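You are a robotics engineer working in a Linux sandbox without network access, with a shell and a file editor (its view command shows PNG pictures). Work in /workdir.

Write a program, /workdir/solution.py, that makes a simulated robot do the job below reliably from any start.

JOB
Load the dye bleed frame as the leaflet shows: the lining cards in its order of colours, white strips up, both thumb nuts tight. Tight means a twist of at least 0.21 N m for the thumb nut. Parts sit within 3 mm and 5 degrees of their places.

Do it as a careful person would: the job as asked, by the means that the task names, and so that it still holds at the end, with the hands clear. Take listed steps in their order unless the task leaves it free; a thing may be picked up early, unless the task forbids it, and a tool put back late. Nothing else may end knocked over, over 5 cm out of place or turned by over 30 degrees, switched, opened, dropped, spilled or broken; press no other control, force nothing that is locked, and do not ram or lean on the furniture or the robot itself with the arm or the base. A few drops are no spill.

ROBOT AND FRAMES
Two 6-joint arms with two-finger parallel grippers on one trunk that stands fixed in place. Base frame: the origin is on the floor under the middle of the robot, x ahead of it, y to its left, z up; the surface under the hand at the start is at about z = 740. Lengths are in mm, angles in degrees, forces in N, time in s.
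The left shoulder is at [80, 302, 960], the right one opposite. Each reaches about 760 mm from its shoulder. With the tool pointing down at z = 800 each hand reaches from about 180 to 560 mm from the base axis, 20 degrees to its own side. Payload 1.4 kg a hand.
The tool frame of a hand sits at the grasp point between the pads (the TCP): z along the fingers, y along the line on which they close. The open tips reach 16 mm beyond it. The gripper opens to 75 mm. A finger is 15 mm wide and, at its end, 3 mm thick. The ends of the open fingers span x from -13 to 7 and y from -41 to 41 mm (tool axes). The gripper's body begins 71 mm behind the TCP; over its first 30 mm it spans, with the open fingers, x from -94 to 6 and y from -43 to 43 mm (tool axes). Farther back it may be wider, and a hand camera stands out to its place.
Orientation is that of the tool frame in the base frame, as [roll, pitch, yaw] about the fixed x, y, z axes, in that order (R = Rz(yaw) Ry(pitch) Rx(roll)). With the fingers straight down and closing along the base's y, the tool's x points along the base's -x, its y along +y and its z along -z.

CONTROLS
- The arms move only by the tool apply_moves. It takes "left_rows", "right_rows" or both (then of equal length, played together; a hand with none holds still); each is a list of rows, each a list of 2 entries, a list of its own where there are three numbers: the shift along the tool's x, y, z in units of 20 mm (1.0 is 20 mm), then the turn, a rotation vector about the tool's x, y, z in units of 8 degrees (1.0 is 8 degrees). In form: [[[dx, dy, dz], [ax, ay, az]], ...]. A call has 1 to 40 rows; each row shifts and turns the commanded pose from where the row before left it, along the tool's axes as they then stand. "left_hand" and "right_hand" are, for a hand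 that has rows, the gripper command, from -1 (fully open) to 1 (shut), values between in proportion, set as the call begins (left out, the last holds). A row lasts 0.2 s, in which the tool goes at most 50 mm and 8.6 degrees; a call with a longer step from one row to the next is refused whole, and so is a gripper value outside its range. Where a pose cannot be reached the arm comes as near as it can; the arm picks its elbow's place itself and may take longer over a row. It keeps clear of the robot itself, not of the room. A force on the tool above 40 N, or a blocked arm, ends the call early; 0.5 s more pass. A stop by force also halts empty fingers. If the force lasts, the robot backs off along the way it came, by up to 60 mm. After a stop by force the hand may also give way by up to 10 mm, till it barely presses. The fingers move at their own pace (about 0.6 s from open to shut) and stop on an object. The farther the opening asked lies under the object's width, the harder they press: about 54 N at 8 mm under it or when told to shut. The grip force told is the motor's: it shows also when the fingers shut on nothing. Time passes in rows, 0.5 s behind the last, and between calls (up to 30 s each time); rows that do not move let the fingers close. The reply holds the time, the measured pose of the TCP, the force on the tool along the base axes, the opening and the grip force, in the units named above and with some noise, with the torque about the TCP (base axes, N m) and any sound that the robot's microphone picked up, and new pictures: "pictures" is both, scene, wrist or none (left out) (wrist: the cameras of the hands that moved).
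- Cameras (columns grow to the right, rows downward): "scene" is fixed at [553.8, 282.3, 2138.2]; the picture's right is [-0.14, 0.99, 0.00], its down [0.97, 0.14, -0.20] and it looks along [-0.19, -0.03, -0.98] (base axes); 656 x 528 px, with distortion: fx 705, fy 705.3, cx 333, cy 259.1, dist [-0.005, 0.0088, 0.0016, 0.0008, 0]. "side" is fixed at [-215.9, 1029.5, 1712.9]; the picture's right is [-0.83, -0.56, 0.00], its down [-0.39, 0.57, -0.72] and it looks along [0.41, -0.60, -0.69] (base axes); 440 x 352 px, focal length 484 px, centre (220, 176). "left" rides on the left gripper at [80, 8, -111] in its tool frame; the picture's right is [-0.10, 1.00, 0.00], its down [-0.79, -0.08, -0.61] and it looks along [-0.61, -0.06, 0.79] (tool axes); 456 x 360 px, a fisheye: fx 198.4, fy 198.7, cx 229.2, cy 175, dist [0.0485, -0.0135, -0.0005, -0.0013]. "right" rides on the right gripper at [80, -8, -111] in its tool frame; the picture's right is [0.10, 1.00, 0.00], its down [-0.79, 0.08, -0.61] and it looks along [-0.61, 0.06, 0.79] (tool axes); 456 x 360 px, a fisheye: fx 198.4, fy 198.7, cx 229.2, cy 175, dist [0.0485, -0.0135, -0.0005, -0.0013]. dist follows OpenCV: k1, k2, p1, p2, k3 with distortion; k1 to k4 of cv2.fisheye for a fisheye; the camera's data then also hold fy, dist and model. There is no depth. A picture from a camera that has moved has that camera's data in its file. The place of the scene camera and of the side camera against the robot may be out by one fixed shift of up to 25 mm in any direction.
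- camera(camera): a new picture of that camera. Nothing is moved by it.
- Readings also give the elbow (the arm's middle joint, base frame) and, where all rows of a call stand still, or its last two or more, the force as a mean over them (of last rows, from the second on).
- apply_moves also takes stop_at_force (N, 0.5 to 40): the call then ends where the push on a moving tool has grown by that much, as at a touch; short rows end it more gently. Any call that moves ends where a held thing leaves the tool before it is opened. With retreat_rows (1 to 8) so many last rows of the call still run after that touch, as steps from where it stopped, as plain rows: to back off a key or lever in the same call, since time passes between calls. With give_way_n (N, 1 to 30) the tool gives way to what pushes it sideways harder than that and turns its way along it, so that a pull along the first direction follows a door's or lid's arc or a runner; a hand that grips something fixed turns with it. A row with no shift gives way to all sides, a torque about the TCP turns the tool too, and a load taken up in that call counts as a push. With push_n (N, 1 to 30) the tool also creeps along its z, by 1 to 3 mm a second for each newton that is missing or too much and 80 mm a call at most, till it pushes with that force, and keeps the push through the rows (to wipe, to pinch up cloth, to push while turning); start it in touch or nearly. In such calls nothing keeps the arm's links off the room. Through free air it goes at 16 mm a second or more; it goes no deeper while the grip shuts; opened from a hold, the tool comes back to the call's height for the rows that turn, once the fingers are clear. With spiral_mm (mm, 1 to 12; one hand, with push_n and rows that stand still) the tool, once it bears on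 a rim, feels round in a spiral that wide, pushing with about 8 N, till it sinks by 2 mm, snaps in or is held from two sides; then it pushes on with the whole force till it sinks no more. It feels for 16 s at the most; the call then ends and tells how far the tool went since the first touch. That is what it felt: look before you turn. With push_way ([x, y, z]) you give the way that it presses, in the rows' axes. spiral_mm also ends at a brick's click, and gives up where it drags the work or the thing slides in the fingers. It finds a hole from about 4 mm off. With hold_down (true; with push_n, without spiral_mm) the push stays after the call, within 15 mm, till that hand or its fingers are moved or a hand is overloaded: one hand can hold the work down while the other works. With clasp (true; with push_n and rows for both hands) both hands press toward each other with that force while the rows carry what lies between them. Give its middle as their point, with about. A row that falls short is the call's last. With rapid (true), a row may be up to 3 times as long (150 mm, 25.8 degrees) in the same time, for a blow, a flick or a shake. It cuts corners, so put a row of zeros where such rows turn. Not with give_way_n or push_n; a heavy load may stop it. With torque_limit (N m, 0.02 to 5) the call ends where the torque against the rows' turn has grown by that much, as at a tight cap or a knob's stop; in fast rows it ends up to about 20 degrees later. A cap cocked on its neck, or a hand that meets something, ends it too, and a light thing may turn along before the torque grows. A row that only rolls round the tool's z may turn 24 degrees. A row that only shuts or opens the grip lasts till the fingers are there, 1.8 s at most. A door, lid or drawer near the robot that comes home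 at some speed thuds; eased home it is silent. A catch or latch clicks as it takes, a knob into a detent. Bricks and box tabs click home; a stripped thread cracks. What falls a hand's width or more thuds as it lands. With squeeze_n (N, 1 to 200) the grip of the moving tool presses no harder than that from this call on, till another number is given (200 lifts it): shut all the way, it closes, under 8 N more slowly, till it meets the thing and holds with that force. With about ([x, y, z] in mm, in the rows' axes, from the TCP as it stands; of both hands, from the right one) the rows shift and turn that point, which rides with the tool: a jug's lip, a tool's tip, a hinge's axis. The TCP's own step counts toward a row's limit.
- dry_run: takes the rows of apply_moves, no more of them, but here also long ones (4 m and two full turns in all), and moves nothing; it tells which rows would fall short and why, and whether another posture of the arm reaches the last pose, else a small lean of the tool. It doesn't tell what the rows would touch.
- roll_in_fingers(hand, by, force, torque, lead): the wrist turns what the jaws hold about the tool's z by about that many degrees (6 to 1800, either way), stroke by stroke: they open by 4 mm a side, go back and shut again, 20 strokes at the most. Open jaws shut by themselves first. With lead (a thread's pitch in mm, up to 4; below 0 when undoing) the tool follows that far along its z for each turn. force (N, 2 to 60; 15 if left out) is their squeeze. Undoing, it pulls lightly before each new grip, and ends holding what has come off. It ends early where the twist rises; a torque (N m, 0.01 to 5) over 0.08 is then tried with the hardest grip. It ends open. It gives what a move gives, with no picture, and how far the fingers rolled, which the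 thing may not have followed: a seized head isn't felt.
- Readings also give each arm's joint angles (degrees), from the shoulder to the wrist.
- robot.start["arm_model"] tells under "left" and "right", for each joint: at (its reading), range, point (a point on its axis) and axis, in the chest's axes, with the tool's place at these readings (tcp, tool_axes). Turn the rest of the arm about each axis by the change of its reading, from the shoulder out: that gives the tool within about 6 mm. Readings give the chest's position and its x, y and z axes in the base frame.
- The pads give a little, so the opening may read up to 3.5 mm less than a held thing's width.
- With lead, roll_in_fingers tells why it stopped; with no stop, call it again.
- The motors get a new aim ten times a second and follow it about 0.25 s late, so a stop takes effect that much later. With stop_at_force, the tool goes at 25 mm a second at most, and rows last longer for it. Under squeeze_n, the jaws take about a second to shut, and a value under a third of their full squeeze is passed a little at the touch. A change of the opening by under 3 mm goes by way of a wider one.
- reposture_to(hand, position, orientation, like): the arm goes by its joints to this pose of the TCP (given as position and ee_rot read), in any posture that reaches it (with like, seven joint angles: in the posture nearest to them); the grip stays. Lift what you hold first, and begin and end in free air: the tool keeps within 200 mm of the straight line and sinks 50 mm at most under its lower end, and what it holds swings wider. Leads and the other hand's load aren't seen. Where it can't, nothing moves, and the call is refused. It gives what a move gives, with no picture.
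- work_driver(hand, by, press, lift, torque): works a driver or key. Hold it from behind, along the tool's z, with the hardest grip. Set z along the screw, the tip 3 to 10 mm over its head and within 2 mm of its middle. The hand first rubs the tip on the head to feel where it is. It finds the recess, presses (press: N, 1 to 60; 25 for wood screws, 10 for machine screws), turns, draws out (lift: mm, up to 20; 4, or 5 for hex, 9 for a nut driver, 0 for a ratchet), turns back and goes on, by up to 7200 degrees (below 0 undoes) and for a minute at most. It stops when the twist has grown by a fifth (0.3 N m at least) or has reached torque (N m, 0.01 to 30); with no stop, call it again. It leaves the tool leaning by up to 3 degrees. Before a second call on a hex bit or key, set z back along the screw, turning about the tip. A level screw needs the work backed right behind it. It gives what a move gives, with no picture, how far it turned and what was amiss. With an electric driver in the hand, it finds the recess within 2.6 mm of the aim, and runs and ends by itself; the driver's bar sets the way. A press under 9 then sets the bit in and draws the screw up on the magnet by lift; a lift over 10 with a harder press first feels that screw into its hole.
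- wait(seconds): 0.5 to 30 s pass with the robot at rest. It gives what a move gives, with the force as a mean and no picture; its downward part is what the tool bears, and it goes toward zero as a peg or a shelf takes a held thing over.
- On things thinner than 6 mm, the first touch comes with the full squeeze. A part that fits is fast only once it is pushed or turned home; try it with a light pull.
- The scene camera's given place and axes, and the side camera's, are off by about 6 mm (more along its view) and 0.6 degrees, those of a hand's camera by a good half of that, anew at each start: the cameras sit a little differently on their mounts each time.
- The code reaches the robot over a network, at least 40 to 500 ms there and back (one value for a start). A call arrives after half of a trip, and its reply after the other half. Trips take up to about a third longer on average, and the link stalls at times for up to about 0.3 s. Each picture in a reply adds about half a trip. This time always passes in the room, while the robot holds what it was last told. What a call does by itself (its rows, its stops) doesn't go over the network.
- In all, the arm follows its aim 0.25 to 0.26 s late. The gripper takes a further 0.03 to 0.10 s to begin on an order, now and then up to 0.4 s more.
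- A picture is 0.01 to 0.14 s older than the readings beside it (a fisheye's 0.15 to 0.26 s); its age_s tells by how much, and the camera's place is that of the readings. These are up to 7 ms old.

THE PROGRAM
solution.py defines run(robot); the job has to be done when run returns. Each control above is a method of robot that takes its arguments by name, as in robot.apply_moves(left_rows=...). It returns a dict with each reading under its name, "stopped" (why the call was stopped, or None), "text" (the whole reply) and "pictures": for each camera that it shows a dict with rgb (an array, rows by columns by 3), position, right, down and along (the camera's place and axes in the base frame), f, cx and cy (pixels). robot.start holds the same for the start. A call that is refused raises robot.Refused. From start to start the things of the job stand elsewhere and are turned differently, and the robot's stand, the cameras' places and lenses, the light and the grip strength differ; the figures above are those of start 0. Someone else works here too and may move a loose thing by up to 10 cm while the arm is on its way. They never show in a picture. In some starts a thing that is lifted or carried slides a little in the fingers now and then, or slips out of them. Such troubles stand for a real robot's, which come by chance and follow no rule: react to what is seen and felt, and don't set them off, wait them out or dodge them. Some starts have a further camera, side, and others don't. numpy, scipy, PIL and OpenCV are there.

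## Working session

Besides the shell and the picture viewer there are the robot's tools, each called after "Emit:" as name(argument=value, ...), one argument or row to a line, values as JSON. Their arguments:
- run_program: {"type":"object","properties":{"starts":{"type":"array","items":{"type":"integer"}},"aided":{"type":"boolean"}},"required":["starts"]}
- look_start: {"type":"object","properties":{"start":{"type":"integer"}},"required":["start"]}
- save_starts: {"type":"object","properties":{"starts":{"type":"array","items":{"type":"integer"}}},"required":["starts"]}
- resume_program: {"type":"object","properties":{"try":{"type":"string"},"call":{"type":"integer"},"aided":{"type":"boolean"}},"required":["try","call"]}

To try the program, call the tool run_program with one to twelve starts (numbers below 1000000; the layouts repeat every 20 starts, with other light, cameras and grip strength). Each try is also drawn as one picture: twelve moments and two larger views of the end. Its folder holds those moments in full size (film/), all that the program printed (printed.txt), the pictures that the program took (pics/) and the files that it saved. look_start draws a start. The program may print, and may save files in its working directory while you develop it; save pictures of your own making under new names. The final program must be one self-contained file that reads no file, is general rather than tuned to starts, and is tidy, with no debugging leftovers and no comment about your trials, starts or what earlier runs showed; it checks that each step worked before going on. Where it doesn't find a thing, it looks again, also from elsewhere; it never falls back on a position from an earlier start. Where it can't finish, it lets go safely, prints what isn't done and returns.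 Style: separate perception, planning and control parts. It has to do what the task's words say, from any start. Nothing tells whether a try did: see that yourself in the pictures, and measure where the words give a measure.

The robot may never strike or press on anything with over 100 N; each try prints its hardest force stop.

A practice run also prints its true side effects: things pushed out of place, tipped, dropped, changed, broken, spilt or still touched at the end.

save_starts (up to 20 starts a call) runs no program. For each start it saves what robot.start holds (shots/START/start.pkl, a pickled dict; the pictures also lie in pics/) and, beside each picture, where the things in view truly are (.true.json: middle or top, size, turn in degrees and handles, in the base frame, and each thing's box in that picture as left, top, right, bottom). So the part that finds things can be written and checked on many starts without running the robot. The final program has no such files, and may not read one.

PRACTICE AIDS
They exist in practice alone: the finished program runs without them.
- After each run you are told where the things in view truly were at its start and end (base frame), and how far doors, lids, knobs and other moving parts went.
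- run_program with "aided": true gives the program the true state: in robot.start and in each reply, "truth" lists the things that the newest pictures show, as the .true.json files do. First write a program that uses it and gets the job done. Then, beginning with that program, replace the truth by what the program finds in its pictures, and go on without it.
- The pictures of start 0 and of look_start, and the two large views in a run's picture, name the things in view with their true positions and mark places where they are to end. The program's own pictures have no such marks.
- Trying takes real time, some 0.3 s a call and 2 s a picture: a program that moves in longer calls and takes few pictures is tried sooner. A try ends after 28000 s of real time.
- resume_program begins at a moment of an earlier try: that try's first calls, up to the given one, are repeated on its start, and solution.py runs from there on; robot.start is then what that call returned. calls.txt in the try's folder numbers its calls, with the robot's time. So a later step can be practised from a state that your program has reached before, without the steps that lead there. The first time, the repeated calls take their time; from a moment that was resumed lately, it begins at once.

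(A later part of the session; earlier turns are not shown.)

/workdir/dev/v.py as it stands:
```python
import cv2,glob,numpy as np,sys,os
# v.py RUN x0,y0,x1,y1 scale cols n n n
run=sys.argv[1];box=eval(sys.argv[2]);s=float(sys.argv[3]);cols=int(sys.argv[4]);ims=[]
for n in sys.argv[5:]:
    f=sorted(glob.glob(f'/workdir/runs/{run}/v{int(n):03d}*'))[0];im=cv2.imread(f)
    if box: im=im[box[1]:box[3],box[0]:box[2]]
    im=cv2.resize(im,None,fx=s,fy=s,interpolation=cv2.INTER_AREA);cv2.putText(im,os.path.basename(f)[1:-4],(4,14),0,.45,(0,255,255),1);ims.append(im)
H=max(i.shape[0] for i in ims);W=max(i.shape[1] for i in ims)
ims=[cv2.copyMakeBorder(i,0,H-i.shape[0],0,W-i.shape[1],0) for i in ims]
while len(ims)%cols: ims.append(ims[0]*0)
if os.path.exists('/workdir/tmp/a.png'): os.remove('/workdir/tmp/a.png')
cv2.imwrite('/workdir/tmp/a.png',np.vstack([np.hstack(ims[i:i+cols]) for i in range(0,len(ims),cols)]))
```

Emit:
run_program(
  starts=[9001,9002,9008,9009,9012,9015,9018,9019,9029,9034,9036,9033],
)

```text
start 9001: the program ran to its end; ended at 1711 s after 915 calls; force stops 0; side effects: none; picture: runs/050_start9001/film.png
truly, at the start (base frame, mm): frame base middle [560.0, 324.0, 783.0], turned 112.0 degrees; red lining card middle [505.0, -123.0, 753.0], turned -98.0 degrees; acrylic plate middle [398.0, 499.0, 755.0], turned -95.0 degrees; green lining card middle [421.0, 0.0, 753.0], turned -98.0 degrees; acrylic plate middle [407.0, 609.0, 755.0], turned -95.0 degrees; yellow lining card middle [520.0, -14.0, 753.0], turned -98.0 degrees; acrylic plate middle [498.0, 491.0, 755.0], turned -95.0 degrees; acrylic plate middle [598.0, 483.0, 755.0], turned -95.0 degrees; purple lining card middle [406.0, -109.0, 753.0], turned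 -98.0 degrees; guide pin middle [446.0, 326.0, 774.0], turned -102.0 degrees; guide pin middle [437.0, 283.0, 774.0], turned -102.0 degrees; guide pin middle [427.0, 240.0, 774.0], turned -102.0 degrees; acrylic plate middle [507.0, 601.0, 755.0], turned -95.0 degrees; guide pin middle [418.0, 198.0, 774.0], turned -102.0 degrees; brass washer middle [393.0, 301.0, 753.0], turned -102.0 degrees; brass washer middle [380.0, 243.0, 753.0], turned -102.0 degrees
truly, at the end (base frame, mm): frame base middle [560.0, 324.0, 783.0], turned 111.0 degrees; red lining card middle [560.0, 324.0, 765.0], turned -68.0 degrees; acrylic plate middle [560.0, 324.0, 761.0], turned 112.0 degrees; green lining card middle [560.0, 324.0, 774.0], turned -68.0 degrees; acrylic plate middle [559.0, 324.0, 770.0], turned 112.0 degrees; yellow lining card middle [561.0, 324.0, 783.0], turned -68.0 degrees; acrylic plate middle [560.0, 324.0, 779.0], turned 112.0 degrees; acrylic plate middle [598.0, 483.0, 755.0], turned -95.0 degrees; purple lining card middle [571.0, 254.0, 773.0], turned -61.0 degrees; guide pin middle [602.0, 312.0, 774.0], turned -143.0 degrees; guide pin middle [537.0, 286.0, 774.0], turned 171.0 degrees; guide pin middle [518.0, 336.0, 774.0], turned -128.0 degrees; acrylic plate middle [559.0, 323.0, 788.0], turned 112.0 degrees; guide pin middle [582.0, 362.0, 774.0], turned -139.0 degrees; brass washer middle [393.0, 301.0, 753.0], turned -102.0 degrees; brass washer middle [380.0, 243.0, 753.0], turned -102.0 degrees
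Trouble: the pin does not go in as it was held.
Trouble: the left arm was stopped: stopped in row 8 (left hand): the held thing left the tool; the commanded pose is now the measured one.
Trouble: the left arm was stopped: stopped in row 21 (left hand): the held thing left the tool; the commanded pose is now the measured one.
Trouble: no purple card is to be seen.
Trouble: no purple card is to be seen.
Trouble: no purple card is to be seen.

start 9002: the program ran to its end; ended at 1636 s after 969 calls; force stops 0; side effects: none; picture: runs/050_start9002/film.png
truly, at the start (base frame, mm): frame base middle [480.0, 274.0, 783.0], turned 40.0 degrees; red lining card middle [423.0, -126.0, 753.0], turned -86.0 degrees; acrylic plate middle [330.0, 432.0, 755.0], turned -87.0 degrees; green lining card middle [315.0, -23.0, 753.0], turned -86.0 degrees; acrylic plate middle [325.0, 542.0, 755.0], turned -87.0 degrees; yellow lining card middle [415.0, -17.0, 753.0], turned -86.0 degrees; acrylic plate middle [430.0, 437.0, 755.0], turned -87.0 degrees; acrylic plate middle [530.0, 442.0, 755.0], turned -87.0 degrees; purple lining card middle [323.0, -133.0, 753.0], turned -86.0 degrees; guide pin middle [339.0, 300.0, 774.0], turned -88.0 degrees; guide pin middle [341.0, 256.0, 774.0], turned -88.0 degrees; guide pin middle [342.0, 212.0, 774.0], turned -88.0 degrees; acrylic plate middle [425.0, 547.0, 755.0], turned -87.0 degrees; guide pin middle [344.0, 168.0, 774.0], turned -88.0 degrees; brass washer middle [293.0, 262.0, 753.0], turned -88.0 degrees; brass washer middle [295.0, 202.0, 753.0], turned -88.0 degrees
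truly, at the end (base frame, mm): frame base middle [480.0, 274.0, 783.0], turned 39.0 degrees; red lining card middle [479.0, 274.0, 765.0], turned 38.0 degrees; acrylic plate middle [480.0, 275.0, 761.0], turned -140.0 degrees; green lining card middle [481.0, 274.0, 774.0], turned 39.0 degrees; acrylic plate middle [479.0, 274.0, 770.0], turned -141.0 degrees; yellow lining card middle [481.0, 274.0, 783.0], turned 39.0 degrees; acrylic plate middle [480.0, 275.0, 779.0], turned -140.0 degrees; acrylic plate middle [481.0, 273.0, 797.0], turned -140.0 degrees; purple lining card middle [480.0, 274.0, 792.0], turned 39.0 degrees; guide pin middle [479.0, 318.0, 774.0], turned -110.0 degrees; guide pin middle [523.0, 264.0, 774.0], turned 118.0 degrees; guide pin middle [437.0, 284.0, 774.0], turned -66.0 degrees; acrylic plate middle [479.0, 275.0, 788.0], turned -141.0 degrees; guide pin middle [482.0, 229.0, 774.0], turned -152.0 degrees; brass washer middle [514.0, 302.0, 809.0], turned 9.0 degrees; brass washer middle [447.0, 247.0, 809.0], turned -21.0 degrees
The frame is loaded and both thumb nuts are tight.

start 9008: the program ran to its end; ended at 1899 s after 1034 calls; force stops 0; side effects: none; picture: runs/050_start9008/film.png
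truly, at the start (base frame, mm): frame base middle [497.0, 118.0, 783.0], turned 78.0 degrees; red lining card middle [428.0, -169.0, 753.0], turned -98.0 degrees; acrylic plate middle [353.0, 461.0, 755.0], turned -86.0 degrees; green lining card middle [345.0, -46.0, 753.0], turned -98.0 degrees; acrylic plate middle [345.0, 571.0, 755.0], turned -86.0 degrees; yellow lining card middle [444.0, -60.0, 753.0], turned -98.0 degrees; acrylic plate middle [452.0, 468.0, 755.0], turned -86.0 degrees; acrylic plate middle [552.0, 475.0, 755.0], turned -86.0 degrees; purple lining card middle [329.0, -155.0, 753.0], turned -98.0 degrees; guide pin middle [393.0, 280.0, 774.0], turned -90.0 degrees; guide pin middle [393.0, 236.0, 774.0], turned -90.0 degrees; guide pin middle [393.0, 192.0, 774.0], turned -90.0 degrees; acrylic plate middle [444.0, 578.0, 755.0], turned -86.0 degrees; guide pin middle [393.0, 148.0, 774.0], turned -90.0 degrees; brass washer middle [346.0, 243.0, 753.0], turned -90.0 degrees; brass washer middle [346.0, 183.0, 753.0], turned -90.0 degrees
truly, at the end (base frame, mm): frame base middle [498.0, 118.0, 783.0], turned 77.0 degrees; red lining card middle [496.0, 119.0, 765.0], turned 77.0 degrees; acrylic plate middle [496.0, 118.0, 761.0], turned 77.0 degrees; green lining card middle [496.0, 119.0, 774.0], turned -103.0 degrees; acrylic plate middle [497.0, 118.0, 770.0], turned 76.0 degrees; yellow lining card middle [497.0, 117.0, 783.0], turned -104.0 degrees; acrylic plate middle [497.0, 118.0, 779.0], turned 77.0 degrees; acrylic plate middle [496.0, 118.0, 796.0], turned 76.0 degrees; purple lining card middle [496.0, 118.0, 792.0], turned -104.0 degrees; guide pin middle [469.0, 153.0, 774.0], turned 123.0 degrees; guide pin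 middle [538.0, 137.0, 774.0], turned -117.0 degrees; guide pin middle [457.0, 100.0, 774.0], turned -46.0 degrees; acrylic plate middle [496.0, 118.0, 788.0], turned 77.0 degrees; guide pin middle [525.0, 84.0, 774.0], turned -58.0 degrees; brass washer middle [507.0, 161.0, 809.0], turned -103.0 degrees; brass washer middle [488.0, 76.0, 809.0], turned -133.0 degrees
The frame is loaded and both thumb nuts are tight.

start 9009: the program ran to its end; ended at 2281 s after 1402 calls; force stops 0; side effects: none; picture: runs/050_start9009/film.png
truly, at the start (base frame, mm): frame base middle [596.0, 193.0, 783.0], turned 89.0 degrees; red lining card middle [493.0, -117.0, 753.0], turned -88.0 degrees; acrylic plate middle [441.0, 424.0, 755.0], turned -72.0 degrees; green lining card middle [388.0, -11.0, 753.0], turned -88.0 degrees; acrylic plate middle [408.0, 528.0, 755.0], turned -72.0 degrees; yellow lining card middle [488.0, -7.0, 753.0], turned -88.0 degrees; acrylic plate middle [536.0, 454.0, 755.0], turned -72.0 degrees; acrylic plate middle [632.0, 484.0, 755.0], turned -72.0 degrees; purple lining card middle [393.0, -121.0, 753.0], turned -88.0 degrees; guide pin middle [479.0, 299.0, 774.0], turned -87.0 degrees; guide pin middle [481.0, 256.0, 774.0], turned -87.0 degrees; guide pin middle [484.0, 212.0, 774.0], turned -87.0 degrees; acrylic plate middle [503.0, 559.0, 755.0], turned -72.0 degrees; guide pin middle [486.0, 168.0, 774.0], turned -87.0 degrees; brass washer middle [434.0, 261.0, 753.0], turned -87.0 degrees; brass washer middle [437.0, 201.0, 753.0], turned -87.0 degrees
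truly, at the end (base frame, mm): frame base middle [596.0, 193.0, 783.0], turned 89.0 degrees; red lining card middle [595.0, 194.0, 765.0], turned -91.0 degrees; acrylic plate middle [596.0, 194.0, 761.0], turned 89.0 degrees; green lining card middle [597.0, 194.0, 774.0], turned -91.0 degrees; acrylic plate middle [594.0, 194.0, 770.0], turned 89.0 degrees; yellow lining card middle [595.0, 193.0, 783.0], turned -91.0 degrees; acrylic plate middle [595.0, 192.0, 779.0], turned 89.0 degrees; acrylic plate middle [594.0, 193.0, 797.0], turned -91.0 degrees; purple lining card middle [597.0, 194.0, 792.0], turned -91.0 degrees; guide pin middle [561.0, 220.0, 774.0], turned 10.0 degrees; guide pin middle [631.0, 220.0, 774.0], turned -31.0 degrees; guide pin middle [560.0, 167.0, 774.0], turned -35.0 degrees; acrylic plate middle [596.0, 194.0, 788.0], turned 89.0 degrees; guide pin middle [630.0, 166.0, 774.0], turned -122.0 degrees; brass washer middle [597.0, 236.0, 809.0], turned -91.0 degrees; brass washer middle [594.0, 150.0, 809.0], turned -92.0 degrees
The frame is loaded and both thumb nuts are tight.

start 9012: the program ran to its end; ended at 2063 s after 1126 calls; force stops 0; side effects: none; picture: runs/050_start9012/film.png
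truly, at the start (base frame, mm): frame base middle [550.0, 184.0, 783.0], turned 46.0 degrees; red lining card middle [477.0, -94.0, 753.0], turned -93.0 degrees; acrylic plate middle [365.0, 481.0, 755.0], turned -77.0 degrees; green lining card middle [383.0, 21.0, 753.0], turned -93.0 degrees; acrylic plate middle [340.0, 588.0, 755.0], turned -77.0 degrees; yellow lining card middle [482.0, 16.0, 753.0], turned -93.0 degrees; acrylic plate middle [462.0, 504.0, 755.0], turned -77.0 degrees; acrylic plate middle [560.0, 526.0, 755.0], turned -77.0 degrees; purple lining card middle [377.0, -89.0, 753.0], turned -93.0 degrees; guide pin middle [404.0, 298.0, 774.0], turned -90.0 degrees; guide pin middle [404.0, 254.0, 774.0], turned -90.0 degrees; guide pin middle [403.0, 210.0, 774.0], turned -90.0 degrees; acrylic plate middle [438.0, 611.0, 755.0], turned -77.0 degrees; guide pin middle [403.0, 166.0, 774.0], turned -90.0 degrees; brass washer middle [357.0, 262.0, 753.0], turned -90.0 degrees; brass washer middle [356.0, 202.0, 753.0], turned -90.0 degrees
truly, at the end (base frame, mm): frame base middle [549.0, 184.0, 783.0], turned 45.0 degrees; acrylic plate middle [548.0, 184.0, 761.0], turned -134.0 degrees; green lining card middle [549.0, 183.0, 774.0], turned 45.0 degrees; acrylic plate middle [549.0, 183.0, 770.0], turned -134.0 degrees; yellow lining card middle [548.0, 184.0, 783.0], turned 45.0 degrees; acrylic plate middle [549.0, 184.0, 779.0], turned -134.0 degrees; acrylic plate middle [548.0, 185.0, 796.0], turned -134.0 degrees; purple lining card middle [550.0, 183.0, 792.0], turned 45.0 degrees; guide pin middle [543.0, 228.0, 774.0], turned -33.0 degrees; guide pin middle [593.0, 178.0, 774.0], turned 0.0 degrees; guide pin middle [505.0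, 189.0, 774.0], turned -75.0 degrees; acrylic plate middle [551.0, 184.0, 788.0], turned -135.0 degrees; guide pin middle [555.0, 140.0, 774.0], turned -90.0 degrees; brass washer middle [579.0, 215.0, 809.0], turned -104.0 degrees; brass washer middle [519.0, 153.0, 809.0], turned -104.0 degrees; pressure plate middle [549.0, 184.0, 803.0], turned 45.0 degrees
The frame is loaded and both thumb nuts are tight.

start 9015: the program ran to its end; ended at 1668 s after 946 calls; force stops 0; side effects: none; picture: runs/050_start9015/film.png
truly, at the start (base frame, mm): frame base middle [468.0, 295.0, 783.0], turned 166.0 degrees; red lining card middle [420.0, -75.0, 753.0], turned -86.0 degrees; acrylic plate middle [341.0, 485.0, 755.0], turned -85.0 degrees; green lining card middle [313.0, 28.0, 753.0], turned -86.0 degrees; acrylic plate middle [331.0, 594.0, 755.0], turned -85.0 degrees; yellow lining card middle [413.0, 35.0, 753.0], turned -86.0 degrees; acrylic plate middle [440.0, 493.0, 755.0], turned -85.0 degrees; acrylic plate middle [540.0, 502.0, 755.0], turned -85.0 degrees; purple lining card middle [321.0, -82.0, 753.0], turned -86.0 degrees; guide pin middle [318.0, 316.0, 774.0], turned -87.0 degrees; guide pin middle [320.0, 272.0, 774.0], turned -87.0 degrees; guide pin middle [322.0, 228.0, 774.0], turned -87.0 degrees; acrylic plate middle [431.0, 603.0, 755.0], turned -85.0 degrees; guide pin middle [324.0, 184.0, 774.0], turned -87.0 degrees; brass washer middle [273.0, 278.0, 753.0], turned -87.0 degrees; brass washer middle [275.0, 218.0, 753.0], turned -87.0 degrees
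truly, at the end (base frame, mm): frame base middle [469.0, 295.0, 783.0], turned 165.0 degrees; acrylic plate middle [468.0, 295.0, 761.0], turned 166.0 degrees; green lining card middle [468.0, 295.0, 774.0], turned -15.0 degrees; acrylic plate middle [468.0, 295.0, 770.0], turned 166.0 degrees; yellow lining card middle [468.0, 295.0, 783.0], turned -14.0 degrees; acrylic plate middle [468.0, 294.0, 779.0], turned 165.0 degrees; acrylic plate middle [468.0, 295.0, 797.0], turned 166.0 degrees; purple lining card middle [468.0, 295.0, 792.0], turned -14.0 degrees; guide pin middle [434.0, 268.0, 774.0], turned 120.0 degrees; guide pin middle [451.0, 336.0, 774.0], turned -119.0 degrees; guide pin middle [486.0, 254.0, 774.0], turned 105.0 degrees; acrylic plate middle [468.0, 295.0, 788.0], turned 166.0 degrees; guide pin middle [504.0, 322.0, 774.0], turned 31.0 degrees; brass washer middle [427.0, 305.0, 809.0], turned -168.0 degrees; brass washer middle [511.0, 284.0, 809.0], turned 166.0 degrees; pressure plate middle [468.0, 295.0, 803.0], turned -15.0 degrees
The frame is loaded and both thumb nuts are tight.

start 9018: the program ran to its end; ended at 1679 s after 965 calls; force stops 0; side effects: none; picture: runs/050_start9018/film.png
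truly, at the start (base frame, mm): frame base middle [469.0, -211.0, 783.0], turned -97.0 degrees; red lining card middle [441.0, -621.0, 753.0], turned -80.0 degrees; acrylic plate middle [299.0, -36.0, 755.0], turned -88.0 degrees; green lining card middle [323.0, -530.0, 753.0], turned -80.0 degrees; acrylic plate middle [295.0, 74.0, 755.0], turned -88.0 degrees; yellow lining card middle [422.0, -513.0, 753.0], turned -80.0 degrees; acrylic plate middle [399.0, -33.0, 755.0], turned -88.0 degrees; acrylic plate middle [498.0, -30.0, 755.0], turned -88.0 degrees; purple lining card middle [342.0, -638.0, 753.0], turned -80.0 degrees; guide pin middle [325.0, -225.0, 774.0], turned -95.0 degrees; guide pin middle [321.0, -269.0, 774.0], turned -95.0 degrees; guide pin middle [317.0, -313.0, 774.0], turned -95.0 degrees; acrylic plate middle [395.0, 77.0, 755.0], turned -88.0 degrees; guide pin middle [314.0, -357.0, 774.0], turned -95.0 degrees; brass washer middle [275.0, -257.0, 753.0], turned -95.0 degrees; brass washer middle [270.0, -317.0, 753.0], turned -95.0 degrees
truly, at the end (base frame, mm): frame base middle [469.0, -210.0, 783.0], turned -97.0 degrees; red lining card middle [469.0, -210.0, 765.0], turned 82.0 degrees; acrylic plate middle [469.0, -210.0, 761.0], turned -98.0 degrees; green lining card middle [469.0, -210.0, 774.0], turned 82.0 degrees; acrylic plate middle [469.0, -210.0, 779.0], turned -97.0 degrees; yellow lining card middle [469.0, -210.0, 783.0], turned 82.0 degrees; acrylic plate middle [468.0, -210.0, 770.0], turned -98.0 degrees; acrylic plate middle [468.0, -210.0, 797.0], turned -98.0 degrees; purple lining card middle [467.0, -210.0, 792.0], turned 82.0 degrees; guide pin middle [500.0, -241.0, 774.0], turned -83.0 degrees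; guide pin middle [430.0, -232.0, 774.0], turned 36.0 degrees; guide pin middle [438.0, -179.0, 774.0], turned 7.0 degrees; acrylic plate middle [468.0, -210.0, 788.0], turned -98.0 degrees; guide pin middle [507.0, -188.0, 774.0], turned -113.0 degrees; brass washer middle [463.0, -253.0, 809.0], turned -158.0 degrees; brass washer middle [474.0, -168.0, 809.0], turned 22.0 degrees
The frame is loaded and both thumb nuts are tight.

start 9019: the program ran to its end; ended at 2078 s after 1188 calls; force stops 0; side effects: none; picture: runs/050_start9019/film.png
truly, at the start (base frame, mm): frame base middle [565.0, 279.0, 783.0], turned 153.0 degrees; red lining card middle [529.0, -165.0, 753.0], turned -86.0 degrees; acrylic plate middle [408.0, 429.0, 755.0], turned -91.0 degrees; green lining card middle [422.0, -62.0, 753.0], turned -86.0 degrees; acrylic plate middle [409.0, 539.0, 755.0], turned -91.0 degrees; yellow lining card middle [522.0, -55.0, 753.0], turned -86.0 degrees; acrylic plate middle [508.0, 428.0, 755.0], turned -91.0 degrees; acrylic plate middle [608.0, 427.0, 755.0], turned -91.0 degrees; purple lining card middle [429.0, -172.0, 753.0], turned -86.0 degrees; guide pin middle [404.0, 302.0, 774.0], turned -90.0 degrees; guide pin middle [405.0, 258.0, 774.0], turned -90.0 degrees; guide pin middle [405.0, 214.0, 774.0], turned -90.0 degrees; acrylic plate middle [509.0, 538.0, 755.0], turned -91.0 degrees; guide pin middle [405.0, 170.0, 774.0], turned -90.0 degrees; brass washer middle [358.0, 265.0, 753.0], turned -90.0 degrees; brass washer middle [358.0, 205.0, 753.0], turned -90.0 degrees
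truly, at the end (base frame, mm): frame base middle [564.0, 279.0, 783.0], turned 153.0 degrees; red lining card middle [564.0, 280.0, 765.0], turned 153.0 degrees; acrylic plate middle [564.0, 279.0, 761.0], turned 153.0 degrees; green lining card middle [566.0, 280.0, 774.0], turned -26.0 degrees; acrylic plate middle [564.0, 279.0, 770.0], turned 152.0 degrees; yellow lining card middle [563.0, 279.0, 783.0], turned -27.0 degrees; acrylic plate middle [565.0, 280.0, 779.0], turned 153.0 degrees; acrylic plate middle [564.0, 279.0, 796.0], turned 153.0 degrees; purple lining card middle [564.0, 281.0, 792.0], turned -27.0 degrees; guide pin middle [525.0, 260.0, 774.0], turned 93.0 degrees; guide pin middle [556.0, 322.0, 774.0], turned -58.0 degrees; guide pin middle [572.0, 236.0, 774.0], turned 33.0 degrees; acrylic plate middle [565.0, 279.0, 788.0], turned 153.0 degrees; guide pin middle [604.0, 298.0, 774.0], turned -87.0 degrees; brass washer middle [526.0, 299.0, 809.0], turned -89.0 degrees; brass washer middle [603.0, 260.0, 809.0], turned -88.0 degrees
The frame is loaded and both thumb nuts are tight.

start 9029: the program ran to its end; ended at 2553 s after 1496 calls; force stops 0; side effects: none; picture: runs/050_start9029/film.png
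truly, at the start (base frame, mm): frame base middle [596.0, 193.0, 783.0], turned 89.0 degrees; red lining card middle [493.0, -117.0, 753.0], turned -88.0 degrees; acrylic plate middle [441.0, 424.0, 755.0], turned -72.0 degrees; green lining card middle [388.0, -11.0, 753.0], turned -88.0 degrees; acrylic plate middle [408.0, 528.0, 755.0], turned -72.0 degrees; yellow lining card middle [488.0, -7.0, 753.0], turned -88.0 degrees; acrylic plate middle [536.0, 454.0, 755.0], turned -72.0 degrees; acrylic plate middle [632.0, 484.0, 755.0], turned -72.0 degrees; purple lining card middle [393.0, -121.0, 753.0], turned -88.0 degrees; guide pin middle [479.0, 299.0, 774.0], turned -87.0 degrees; guide pin middle [481.0, 256.0, 774.0], turned -87.0 degrees; guide pin middle [484.0, 212.0, 774.0], turned -87.0 degrees; acrylic plate middle [503.0, 559.0, 755.0], turned -72.0 degrees; guide pin middle [486.0, 168.0, 774.0], turned -87.0 degrees; brass washer middle [434.0, 261.0, 753.0], turned -87.0 degrees; brass washer middle [437.0, 201.0, 753.0], turned -87.0 degrees
truly, at the end (base frame, mm): frame base middle [596.0, 193.0, 783.0], turned 89.0 degrees; red lining card middle [598.0, 193.0, 765.0], turned -91.0 degrees; acrylic plate middle [597.0, 193.0, 761.0], turned 89.0 degrees; green lining card middle [596.0, 193.0, 774.0], turned -91.0 degrees; acrylic plate middle [595.0, 193.0, 770.0], turned 89.0 degrees; yellow lining card middle [595.0, 194.0, 783.0], turned -91.0 degrees; acrylic plate middle [596.0, 192.0, 779.0], turned 89.0 degrees; acrylic plate middle [595.0, 193.0, 797.0], turned 89.0 degrees; purple lining card middle [596.0, 193.0, 792.0], turned -91.0 degrees; guide pin middle [561.0, 221.0, 774.0], turned -1.0 degrees; guide pin middle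 [632.0, 219.0, 774.0], turned -32.0 degrees; guide pin middle [560.0, 166.0, 774.0], turned -32.0 degrees; acrylic plate middle [595.0, 194.0, 788.0], turned 89.0 degrees; guide pin middle [630.0, 165.0, 774.0], turned -122.0 degrees; brass washer middle [597.0, 236.0, 809.0], turned -91.0 degrees; brass washer middle [595.0, 150.0, 809.0], turned -121.0 degrees
The frame is loaded and both thumb nuts are tight.

start 9034: the program ran to its end; ended at 1479 s after 965 calls; force stops 0; side effects: none; picture: runs/050_start9034/film.png
truly, at the start (base frame, mm): frame base middle [452.0, 313.0, 783.0], turned 100.0 degrees; red lining card middle [417.0, -81.0, 753.0], turned -89.0 degrees; acrylic plate middle [289.0, 525.0, 755.0], turned -99.0 degrees; green lining card middle [314.0, 27.0, 753.0], turned -89.0 degrees; acrylic plate middle [306.0, 634.0, 755.0], turned -99.0 degrees; yellow lining card middle [414.0, 29.0, 753.0], turned -89.0 degrees; acrylic plate middle [388.0, 510.0, 755.0], turned -99.0 degrees; acrylic plate middle [487.0, 494.0, 755.0], turned -99.0 degrees; purple lining card middle [317.0, -83.0, 753.0], turned -89.0 degrees; guide pin middle [341.0, 315.0, 774.0], turned -89.0 degrees; guide pin middle [342.0, 271.0, 774.0], turned -89.0 degrees; guide pin middle [343.0, 227.0, 774.0], turned -89.0 degrees; acrylic plate middle [405.0, 618.0, 755.0], turned -99.0 degrees; guide pin middle [344.0, 183.0, 774.0], turned -89.0 degrees; brass washer middle [295.0, 278.0, 753.0], turned -89.0 degrees; brass washer middle [296.0, 218.0, 753.0], turned -89.0 degrees
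truly, at the end (base frame, mm): frame base middle [452.0, 314.0, 783.0], turned 100.0 degrees; red lining card middle [451.0, 313.0, 765.0], turned -80.0 degrees; acrylic plate middle [451.0, 314.0, 761.0], turned 100.0 degrees; green lining card middle [451.0, 313.0, 774.0], turned -80.0 degrees; acrylic plate middle [451.0, 314.0, 779.0], turned 100.0 degrees; yellow lining card middle [452.0, 313.0, 783.0], turned -80.0 degrees; acrylic plate middle [451.0, 313.0, 770.0], turned 100.0 degrees; acrylic plate middle [451.0, 313.0, 797.0], turned 100.0 degrees; purple lining card middle [452.0, 315.0, 792.0], turned -80.0 degrees; guide pin middle [412.0, 334.0, 774.0], turned 145.0 degrees; guide pin middle [481.0, 346.0, 774.0], turned 175.0 degrees; guide pin middle [422.0, 281.0, 774.0], turned -21.0 degrees; acrylic plate middle [451.0, 313.0, 788.0], turned 100.0 degrees; guide pin middle [491.0, 293.0, 774.0], turned -95.0 degrees; brass washer middle [445.0, 356.0, 809.0], turned -21.0 degrees; brass washer middle [460.0, 271.0, 809.0], turned -16.0 degrees
The frame is loaded and both thumb nuts are tight.

start 9036: the program ran to its end; ended at 2077 s after 1300 calls; force stops 0; side effects: none; picture: runs/050_start9036/film.png
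truly, at the start (base frame, mm): frame base middle [542.0, 142.0, 783.0], turned 74.0 degrees; red lining card middle [473.0, -180.0, 753.0], turned -94.0 degrees; acrylic plate middle [393.0, 436.0, 755.0], turned -90.0 degrees; green lining card middle [380.0, -64.0, 753.0], turned -94.0 degrees; acrylic plate middle [394.0, 546.0, 755.0], turned -90.0 degrees; yellow lining card middle [480.0, -71.0, 753.0], turned -94.0 degrees; acrylic plate middle [493.0, 435.0, 755.0], turned -90.0 degrees; acrylic plate middle [593.0, 435.0, 755.0], turned -90.0 degrees; purple lining card middle [373.0, -174.0, 753.0], turned -94.0 degrees; guide pin middle [390.0, 243.0, 774.0], turned -74.0 degrees; guide pin middle [402.0, 200.0, 774.0], turned -74.0 degrees; guide pin middle [414.0, 158.0, 774.0], turned -74.0 degrees; acrylic plate middle [494.0, 545.0, 755.0], turned -90.0 degrees; guide pin middle [426.0, 116.0, 774.0], turned -74.0 degrees; brass washer middle [355.0, 195.0, 753.0], turned -74.0 degrees; brass washer middle [371.0, 138.0, 753.0], turned -74.0 degrees
truly, at the end (base frame, mm): frame base middle [543.0, 142.0, 783.0], turned 74.0 degrees; red lining card middle [542.0, 141.0, 765.0], turned 73.0 degrees; acrylic plate middle [543.0, 142.0, 761.0], turned 74.0 degrees; acrylic plate middle [542.0, 142.0, 770.0], turned 73.0 degrees; yellow lining card middle [544.0, 142.0, 783.0], turned -106.0 degrees; acrylic plate middle [541.0, 141.0, 779.0], turned 74.0 degrees; acrylic plate middle [543.0, 141.0, 796.0], turned -106.0 degrees; purple lining card middle [542.0, 141.0, 792.0], turned -106.0 degrees; guide pin middle [516.0, 177.0, 774.0], turned 14.0 degrees; guide pin middle [583.0, 158.0, 774.0], turned -31.0 degrees; guide pin middle [501.0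, 126.0, 774.0], turned -49.0 degrees; acrylic plate middle [542.0, 141.0, 788.0], turned -107.0 degrees; guide pin middle [568.0, 106.0, 774.0], turned -47.0 degrees; brass washer middle [554.0, 183.0, 809.0], turned -106.0 degrees; brass washer middle [530.0, 100.0, 809.0], turned -106.0 degrees; pressure plate middle [542.0, 142.0, 803.0], turned -106.0 degrees
Trouble: the thumb nut is not where it was.
The frame is loaded and both thumb nuts are tight.

start 9033: the program ran to its end; ended at 1747 s after 1025 calls; force stops 0; side effects: none; picture: runs/050_start9033/film.png
truly, at the start (base frame, mm): frame base middle [523.0, 276.0, 783.0], turned -158.0 degrees; red lining card middle [459.0, -145.0, 753.0], turned -80.0 degrees; acrylic plate middle [354.0, 429.0, 755.0], turned -86.0 degrees; green lining card middle [341.0, -53.0, 753.0], turned -80.0 degrees; acrylic plate middle [347.0, 539.0, 755.0], turned -86.0 degrees; yellow lining card middle [440.0, -37.0, 753.0], turned -80.0 degrees; acrylic plate middle [453.0, 436.0, 755.0], turned -86.0 degrees; acrylic plate middle [553.0, 442.0, 755.0], turned -86.0 degrees; purple lining card middle [360.0, -162.0, 753.0], turned -80.0 degrees; guide pin middle [386.0, 238.0, 774.0], turned -94.0 degrees; guide pin middle [383.0, 194.0, 774.0], turned -94.0 degrees; guide pin middle [380.0, 150.0, 774.0], turned -94.0 degrees; acrylic plate middle [446.0, 545.0, 755.0], turned -86.0 degrees; guide pin middle [377.0, 107.0, 774.0], turned -94.0 degrees; brass washer middle [337.0, 205.0, 753.0], turned -94.0 degrees; brass washer middle [333.0, 146.0, 753.0], turned -94.0 degrees
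truly, at the end (base frame, mm): frame base middle [523.0, 276.0, 783.0], turned -158.0 degrees; red lining card middle [523.0, 276.0, 765.0], turned 22.0 degrees; acrylic plate middle [523.0, 277.0, 761.0], turned -158.0 degrees; green lining card middle [523.0, 276.0, 774.0], turned 22.0 degrees; acrylic plate middle [523.0, 276.0, 770.0], turned -158.0 degrees; acrylic plate middle [523.0, 276.0, 779.0], turned -158.0 degrees; acrylic plate middle [523.0, 276.0, 797.0], turned -158.0 degrees; purple lining card middle [523.0, 276.0, 792.0], turned 22.0 degrees; guide pin middle [535.0, 319.0, 774.0], turned -54.0 degrees; guide pin middle [561.0, 253.0, 774.0], turned 97.0 degrees; guide pin middle [485.0, 299.0, 774.0], turned -65.0 degrees; acrylic plate middle [523.0, 276.0, 788.0], turned -158.0 degrees; guide pin middle [511.0, 234.0, 774.0], turned -23.0 degrees; brass washer middle [564.0, 292.0, 809.0], turned -98.0 degrees; brass washer middle [483.0, 260.0, 809.0], turned -91.0 degrees; pressure plate middle [523.0, 276.0, 803.0], turned 22.0 degrees
Trouble: the left arm was stopped: stopped in row 9 (left hand): the held thing left the tool; the commanded pose is now the measured one.
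Trouble: the fingers missed the thumb nut.
The frame is loaded and both thumb nuts are tight.
```

```bash
cd /workdir; grep -n "FILL\|CAUGHT\|NOT DOWN\|SLID\|TROUBLE\|FORCE\|TEXT\|PUT\|DRAW\|PUSH\|RETRIEVE\|LIFT\|survey\|suspects\|END" runs/050_start9001/out.txt | sed -n '12,200p' | cut -c1-330 | tail -62
```

```text
238: 495.4 #320   suspects [('pin', array([353., 123., 740.]), 0, 0), ('pin', array([418., 236., 744.]), -103, 0), ('pin', array([408., 193., 744.]), -103, 0)]
267: 546.8 #352 === FILL 2 pin
296: 589.7 #377 === FILL 3 pin
326: 631.5 #405 === FILL 4 plate
360: 684.2 #434 === FILL 5 red card
378: 742.0 #459 PUT down right 25
423: 820.9 #503 === FILL 6 plate
469: 888.7 #546 === FILL 7 green card
476: 911.5 #558   TEXT stopped in row 8 (left hand): the held thing left the tool; the commanded pose is now the measured one
477: 911.5 #558 !!! TROUBLE the left arm was stopped: stopped in row 8 (left hand): the held thing left the tool; the commanded pose is now the measured one
478: 920.7 #562 survey [('tray', 502, -75, 0), ('tray', 496, 543, 0), ('pin t', 400, 262, 0), ('base', 552, 320, 0), ('washe', 383, 297, 12), ('washe', 369, 238, 12), ('green', 411, -6, 12), ('yello', 509, -20, 12), ('purpl', 393, -115, 12), ('top p', 601, -89, 12), ('plate', 592, 481, 12), ('plate', 501, 600, 12), ('plate', 491
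479: 920.7 #563 === FILL 7 green card
482: 932.5 #566   NOT FILLED
485: 936.7 #568   NOT FILLED
488: 943.0 #570   NOT FILLED
534:1008.4 #614 === FILL 8 plate
572:1064.7 #647 === FILL 9 yellow card
578:1086.1 #659     SLID from sup 0.91 ev 45
615:1123.0 #686 === FILL 10 plate
657:1179.3 #720 === FILL 11 purple card
664:1208.8 #734   TEXT stopped in row 21 (left hand): the held thing left the tool; the commanded pose is now the measured one
665:1208.8 #734 !!! TROUBLE the left arm was stopped: stopped in row 21 (left hand): the held thing left the tool; the commanded pose is now the measured one
666:1217.4 #738 survey [('tray', 500, -75, 0), ('tray', 496, 543, 0), ('pin t', 401, 262, 0), ('base', 552, 320, 0), ('washe', 383, 297, 12), ('washe', 370, 238, 12), ('top p', 601, -89, 12), ('plate', 592, 481, 12), ('thumb', 633, 131, 0), ('thumb', 583, 178, 0)] v312
667:1217.4 #739 === FILL 11 purple card
670:1228.0 #742   NOT FILLED
673:1232.2 #744   NOT FILLED
676:1238.7 #746   NOT FILLED
677:1238.7 #746 RETRIEVE
678:1238.7 #746   suspects []
679:1238.7 #746 LIFT OUT
683:1256.1 #754 !!! TROUBLE the fingers missed the purple card
697:1361.9 #790 !!! TROUBLE no purple card is to be seen
698:1366.9 #792 survey [('tray', 500, -75, 0), ('tray', 496, 543, 0), ('pin t', 400, 262, 0), ('base', 552, 320, 0), ('washe', 383, 297, 12), ('washe', 369, 239, 12), ('top p', 601, -89, 12), ('plate', 592, 481, 12), ('thumb', 633, 131, 0), ('thumb', 583, 178, 0)] v333
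699:1366.9 #793 === FILL 11 purple card
702:1378.4 #796   NOT FILLED
705:1382.6 #798   NOT FILLED
708:1389.0 #800   NOT FILLED
709:1389.0 #800 RETRIEVE
710:1389.0 #800   suspects []
711:1389.0 #800 LIFT OUT
715:1407.2 #808 !!! TROUBLE the fingers missed the purple card
729:1514.5 #844 !!! TROUBLE no purple card is to be seen
730:1519.9 #846 survey [('tray', 500, -75, 0), ('tray', 496, 543, 0), ('pin t', 401, 265, 0), ('base', 552, 320, 0), ('washe', 383, 300, 12), ('washe', 370, 241, 12), ('top p', 601, -89, 12), ('plate', 592, 481, 12), ('thumb', 633, 131, 0), ('thumb', 583, 178, 0)] v354
731:1519.9 #847 === FILL 11 purple card
734:1531.7 #850   NOT FILLED
737:1535.9 #852   NOT FILLED
740:1542.4 #854   NOT FILLED
741:1542.4 #854 RETRIEVE
742:1542.4 #854   suspects []
743:1542.4 #854 LIFT OUT
747:1560.2 #862 !!! TROUBLE the fingers missed the purple card
761:1667.1 #898 !!! TROUBLE no purple card is to be seen
762:1672.1 #900 survey [('tray', 500, -75, 0), ('tray', 496, 543, 0), ('pin t', 401, 262, 0), ('base', 552, 320, 0), ('washe', 383, 297, 12), ('washe', 370, 238, 12), ('top p', 601, -89, 12), ('plate', 592, 481, 12), ('thumb', 633, 131, 0), ('thumb', 583, 178, 0)] v375
763:1672.1 #901 === FILL 11 purple card
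766:1683.6 #904   NOT FILLED
769:1687.8 #906   NOT FILLED
772:1694.2 #908   NOT FILLED
773:1694.2 #908 RETRIEVE
774:1694.2 #908   suspects []
775:1694.2 #908 LIFT OUT
779:1710.5 #915 !!! TROUBLE the fingers missed the purple card
780:1710.5 #915 END built 11 cpu 124
```

View /workdir/runs/050_start9001/film.png

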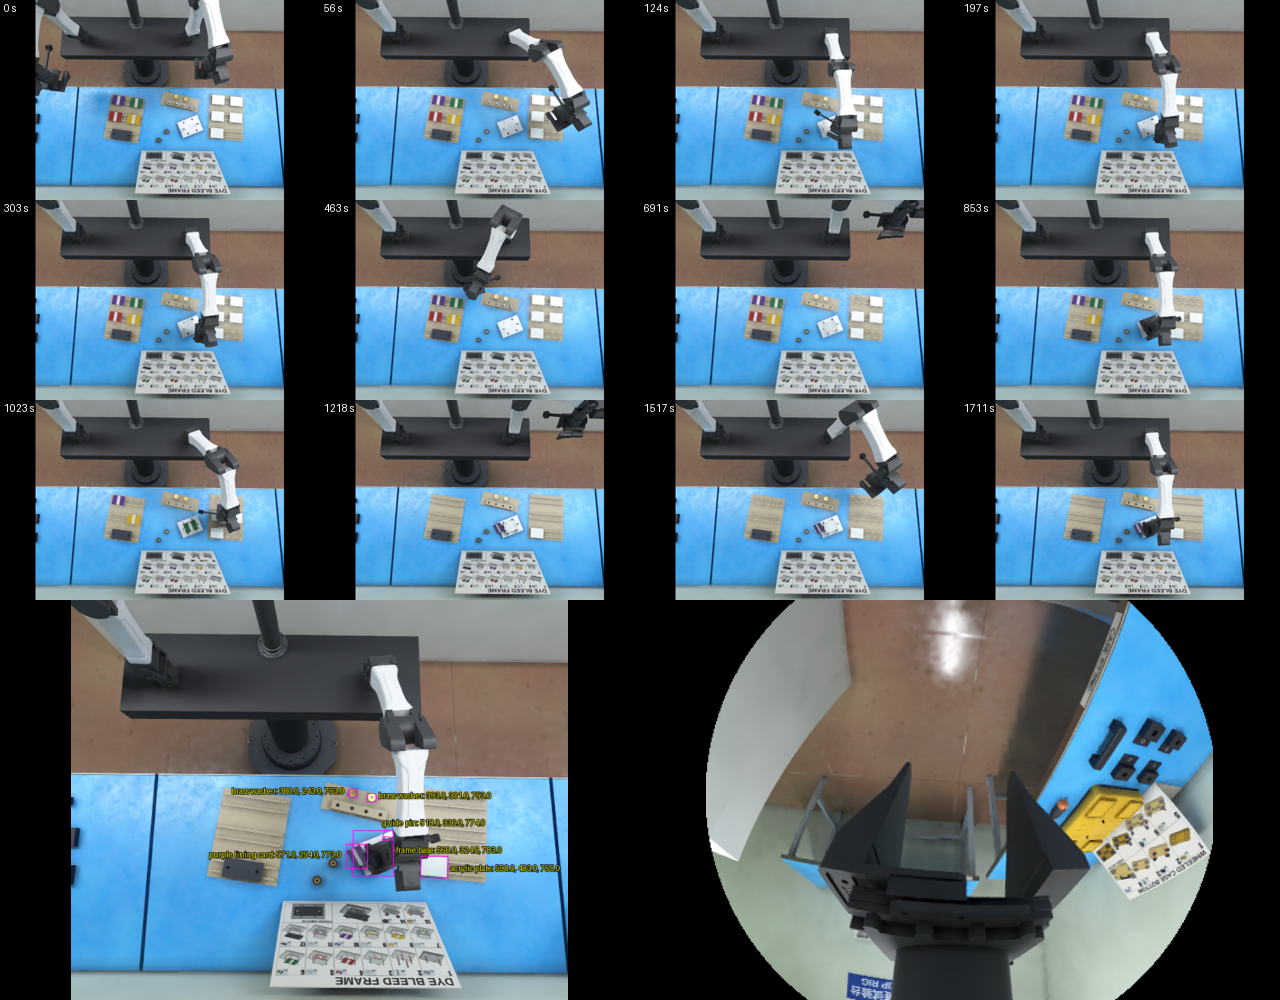

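```bash
cd /workdir && ls runs/050_start9001 | grep "^v3[0-3]" | tr '\n' ' '; python3 dev/v.py 050_start9001 None 0.7 2 313 315 317 320
```

```text
v300_heldplate.jpg v301_levelbase.jpg v302_heldplate.jpg v303_levelbase.jpg v304_heldplate.jpg v305_levelbase.jpg v306_heldplate.jpg v307_levelbase.jpg v308_seatedplate.jpg v309_levelpurplec.jpg v310_levelpurplec.jpg v311_heldpurpleca.jpg v312_survey.jpg v313_levelbase.jpg v314_seatedpurple.jpg v315_levelbase.jpg v316_seatedpurple.jpg v317_levelbase.jpg v318_seatedpurple.jpg v319_levelbase.jpg v320_seek.jpg v321_seek.jpg v322_seek.jpg v323_seek.jpg v324_seek.jpg v325_seek.jpg v326_seek.jpg v327_seek.jpg v328_seek.jpg v329_seek.jpg v330_seek.jpg v331_seek.jpg v332_seek.jpg v333_survey.jpg v334_levelbase.jpg v335_seatedpurple.jpg v336_levelbase.jpg v337_seatedpurple.jpg v338_levelbase.jpg v339_seatedpurple.jpg 
```

View /workdir/tmp/a.png

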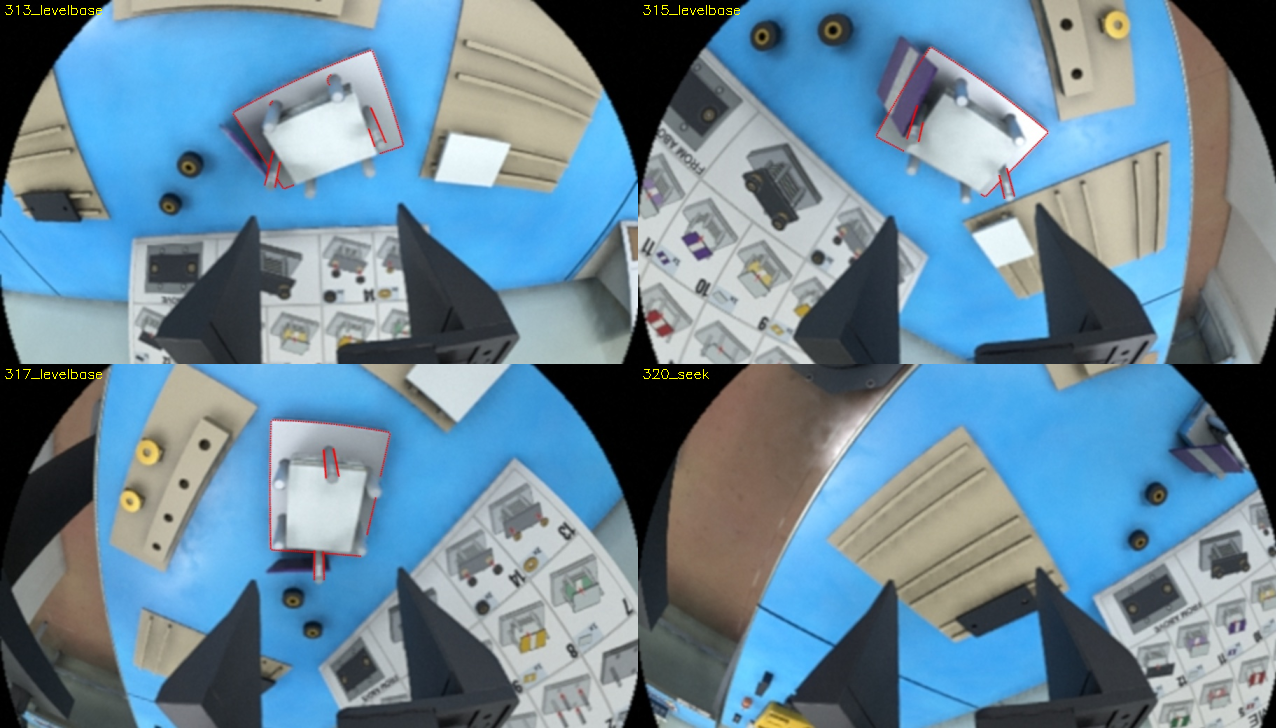

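```bash
cd /workdir && sed -n 1,105p src/40_edges.py; grep -n "^def \|^class " src/40_edges.py src/30_solids.py; grep -n "def search" -A22 src/40_edges.py; grep -n "^73[0-9]\|^72[0-9]" runs/050_start9001/calls.txt | cut -c1-110
```

```text
# ======================================================================================
# Perception: pictures, and the fitting of outlines to their edges.
# ======================================================================================

EDGE_NOISE = 0.45
FAINTEST_EDGE = 0.03
LEAST_SUPPORT = 0.55


class View:
    """A picture with its camera's pose. `blind` marks the pixels that are to be ignored, `dark`
    those in which anything shows lighter than its background."""

    def __init__(self, picture, pose, blind=None):
        self.picture, self.pose = picture, pose
        self.rgb = picture["rgb"]
        self.light = cv2.GaussianBlur((self.rgb.astype(np.float32) / 255) ** 2.2, (0, 0), 0.6)
        self.dark = np.zeros(self.rgb.shape[:2], bool)
        self.blind = self.dark if blind is None else blind

    def tints(self):
        return tint_shares(self)

    def project(self, points):
        return project(self.picture, apply(inv(self.pose), points))

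    def shows(self, pixels):
        rows, columns = self.blind.shape
        u, v = np.moveaxis(np.round(pixels).astype(int), -1, 0)
        inside = (u >= 3) & (u < columns - 3) & (v >= 3) & (v < rows - 3)
        return inside & ~self.blind[np.clip(v, 0, rows - 1), np.clip(u, 0, columns - 1)]

    def hidden(self, points, shapes, margin=0.0):
        """Which points lie behind some (solids, pose) pairs that are grown by a margin."""
        hidden = np.zeros(points[..., 0].size, bool)
        for solids, pose in shapes:
            eye, local = apply(inv(pose), self.pose[:3, 3]), apply(inv(pose), points.reshape(-1, 3))
            for solid in solids:
                hidden |= hides(solid, eye, local, margin)
        return hidden.reshape(points.shape[:-1])

    def covered(self, shapes):
        """The pixels that some shapes cover."""
        mask = np.zeros(self.blind.shape, np.uint8)
        for solids, pose in shapes:
            for solid in solids:
                pixels = self.project(apply(pose, solid.corners()))
                cv2.fillConvexPoly(mask, cv2.convexHull(np.round(pixels).astype(np.int32)), 1)
        return mask > 0

    def without(self, shapes):
        """The same view, blind to what the shapes hide."""
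        view = copy.copy(self)
        view.blind = self.blind | self.covered(shapes)
        return view

    def against(self, holes):
        """The same view, knowing of some dark holes and blind to their rims."""
        view = copy.copy(self)
        view.dark = self.covered(holes)
        view.blind = self.blind | (cv2.dilate(view.dark.astype(np.uint8), np.ones((5, 5), np.uint8)) > view.dark)
        return view

    def within(self, corners):
        """The same view, blind to what lies outside the convex hull of some points."""
        view, mask = copy.copy(self), np.zeros(self.blind.shape, np.uint8)
        cv2.fillConvexPoly(mask, cv2.convexHull(np.round(self.project(corners)).astype(np.int32)), 1)
        view.blind = self.blind | (cv2.dilate(mask, np.ones((7, 7), np.uint8)) == 0)
        return view

    def contrast(self, pixels, normals, offsets, tones):
        """The change of light across edges, sampled along their normals at the given offsets."""
        across = np.r_[offsets - 0.5, offsets + 0.5]
        values = sample(self.light, pixels[:, None] + across[None, :, None] * normals[:, None])
        inner, outer = np.split(values, 2, axis=1)
        size = norm(inner - outer, axis=2)
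        right_way = (inner - outer).sum(axis=2) * tones[:, None] >= 0
        return size * right_way, np.sqrt((inner + outer).mean(axis=2).clip(0) + 0.04)

    def edges(self, pixels, normals, tones, radius):
        """Where edges lie along each normal, and how strong they are (0 where there is none)."""
        offsets, (u, v) = np.arange(-radius - 0.5, radius + 0.51, 0.25), np.round(pixels).astype(int).T
        tones = np.where(self.dark[v, u], 1, tones)
        size, level = self.contrast(pixels, normals, offsets, tones)
        before, here, after = size[:, :-4], size[:, 2:-2], size[:, 4:]
        peak = (here >= size[:, 1:-3]) & (here > size[:, 3:-1]) & (before > 0) & (after > 0)
        refined = 0.25 * (after - before) / np.maximum(2 * here - before - after, 1e-6)
        strength = here / level[:, 2:-2]
        return offsets[2:-2] + refined.clip(-0.3, 0.3), strength * (peak & (strength > FAINTEST_EDGE))


def camera_pose(picture):
    columns = [picture[name] for name in ("right", "down", "along", "position")]
    return np.vstack([np.column_stack(columns), [0, 0, 0, 1]])


def project(picture, points):
    """Pixels of points that are given in the camera's axes."""
    x, y, z = np.moveaxis(points, -1, 0)
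    k = picture.get("dist", np.zeros(5))
    if picture.get("model") == "fisheye":
        radius = np.hypot(x, y) + 1e-9
        angle = np.minimum(np.arctan2(radius, z), 1.4)
        scale = angle * np.polyval([k[3], k[2], k[1], k[0], 1.0], angle ** 2) / radius
src/40_edges.py:10:class View:
src/40_edges.py:93:def camera_pose(picture):
src/40_edges.py:98:def project(picture, points):
src/40_edges.py:116:def sample(image, pixels, interpolation=cv2.INTER_CUBIC):
src/40_edges.py:120:def hand_mask(picture, mount, opening):
src/40_edges.py:133:def visible_outline(view, solids, pose, others=()):
src/40_edges.py:141:def in_picture(view, outline, pose):
src/40_edges.py:148:def search(view, solids, pose, ranges, others=(), pivot=ORIGIN):
src/40_edges.py:173:class Fit:
src/40_edges.py:181:def fit(view, solids, pose, spread, others=(), expected=None, radii=(3.0, 2.0, 1.25, 1.25), pivot=ORIGIN):
src/40_edges.py:208:class Fingers:
src/40_edges.py:222:def measure_mount(picture, side, opening):
src/30_solids.py:10:def line(start, end, tone, trim=1.5):
src/30_solids.py:17:def circle(x, y, z, radius, tone):
src/30_solids.py:23:def reversed_outline(outline):
src/30_solids.py:30:class Block:
src/30_solids.py:65:class Mark:
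src/30_solids.py:84:class Patch(Mark):
src/30_solids.py:91:class Rod(Mark):
src/30_solids.py:129:class Roller(Block):
src/30_solids.py:145:class Mounted:
src/30_solids.py:156:def hides(solid, eye, points, margin):
148:def search(view, solids, pose, ranges, others=(), pivot=ORIGIN):
149-    """The pose, among all combinations of six ranges of steps, whose outline meets most edges."""
150-    outline = visible_outline(view, solids, pose, others)
151-    if len(outline) < 6:
152-        return pose
153-    outline = outline[::1 + len(outline) // 150]
154-    _, normals = in_picture(view, outline, pose)
155-    smooth = cv2.GaussianBlur(np.sqrt(view.light), (0, 0), 0.9)
156-    slopes = [cv2.Sobel(smooth, cv2.CV_32F, *order, scale=1 / 8) for order in ((1, 0), (0, 1))]
157-    shifts = np.array(list(itertools.product(*ranges[:3])), float)
158-    best_score, best = -np.inf, pose
159-    for turns in itertools.product(*ranges[3:]):
160-        turned = motion(np.r_[ORIGIN, turns], pivot)
161-        pixels = view.project(apply(pose, apply(turned, outline[:, :3])[None] + shifts[:, None]))
162-        du, dv = (sample(slope, pixels, cv2.INTER_LINEAR) for slope in slopes)
163-        across = du * normals[:, :1] + dv * normals[:, 1:]
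164-        along = du * normals[:, 1:] - dv * normals[:, :1]
165-        size = norm(across, axis=2) * (across.sum(axis=2) * outline[:, 6] <= 0)
166-        size = (size - norm(along, axis=2)).clip(0)
167-        scores = (size / (size + 0.04) * view.shows(pixels)).mean(axis=1)
168-        if scores.max() > best_score:
169-            best_score, best = scores.max(), pose @ shift(*shifts[scores.argmax()]) @ turned
170-    return best
720:720 1179.3 s apply_moves
721:721 1185.3 s apply_moves
722:722 1186.7 s apply_moves
723:723 1187.6 s apply_moves
724:724 1189.3 s apply_moves
725:725 1190.3 s apply_moves
726:726 1191.8 s apply_moves
727:727 1193.1 s apply_moves
728:728 1194.2 s apply_moves
729:729 1195.8 s apply_moves
730:730 1197.3 s apply_moves
731:731 1201.1 s apply_moves
732:732 1202.8 s apply_moves
733:733 1203.8 s apply_moves
734:734 1208.8 s apply_moves
735:735 1210.1 s apply_moves
736:736 1211.5 s apply_moves
737:737 1212.4 s reposture_to
738:738 1217.4 s apply_moves
739:739 1217.6 s camera
```

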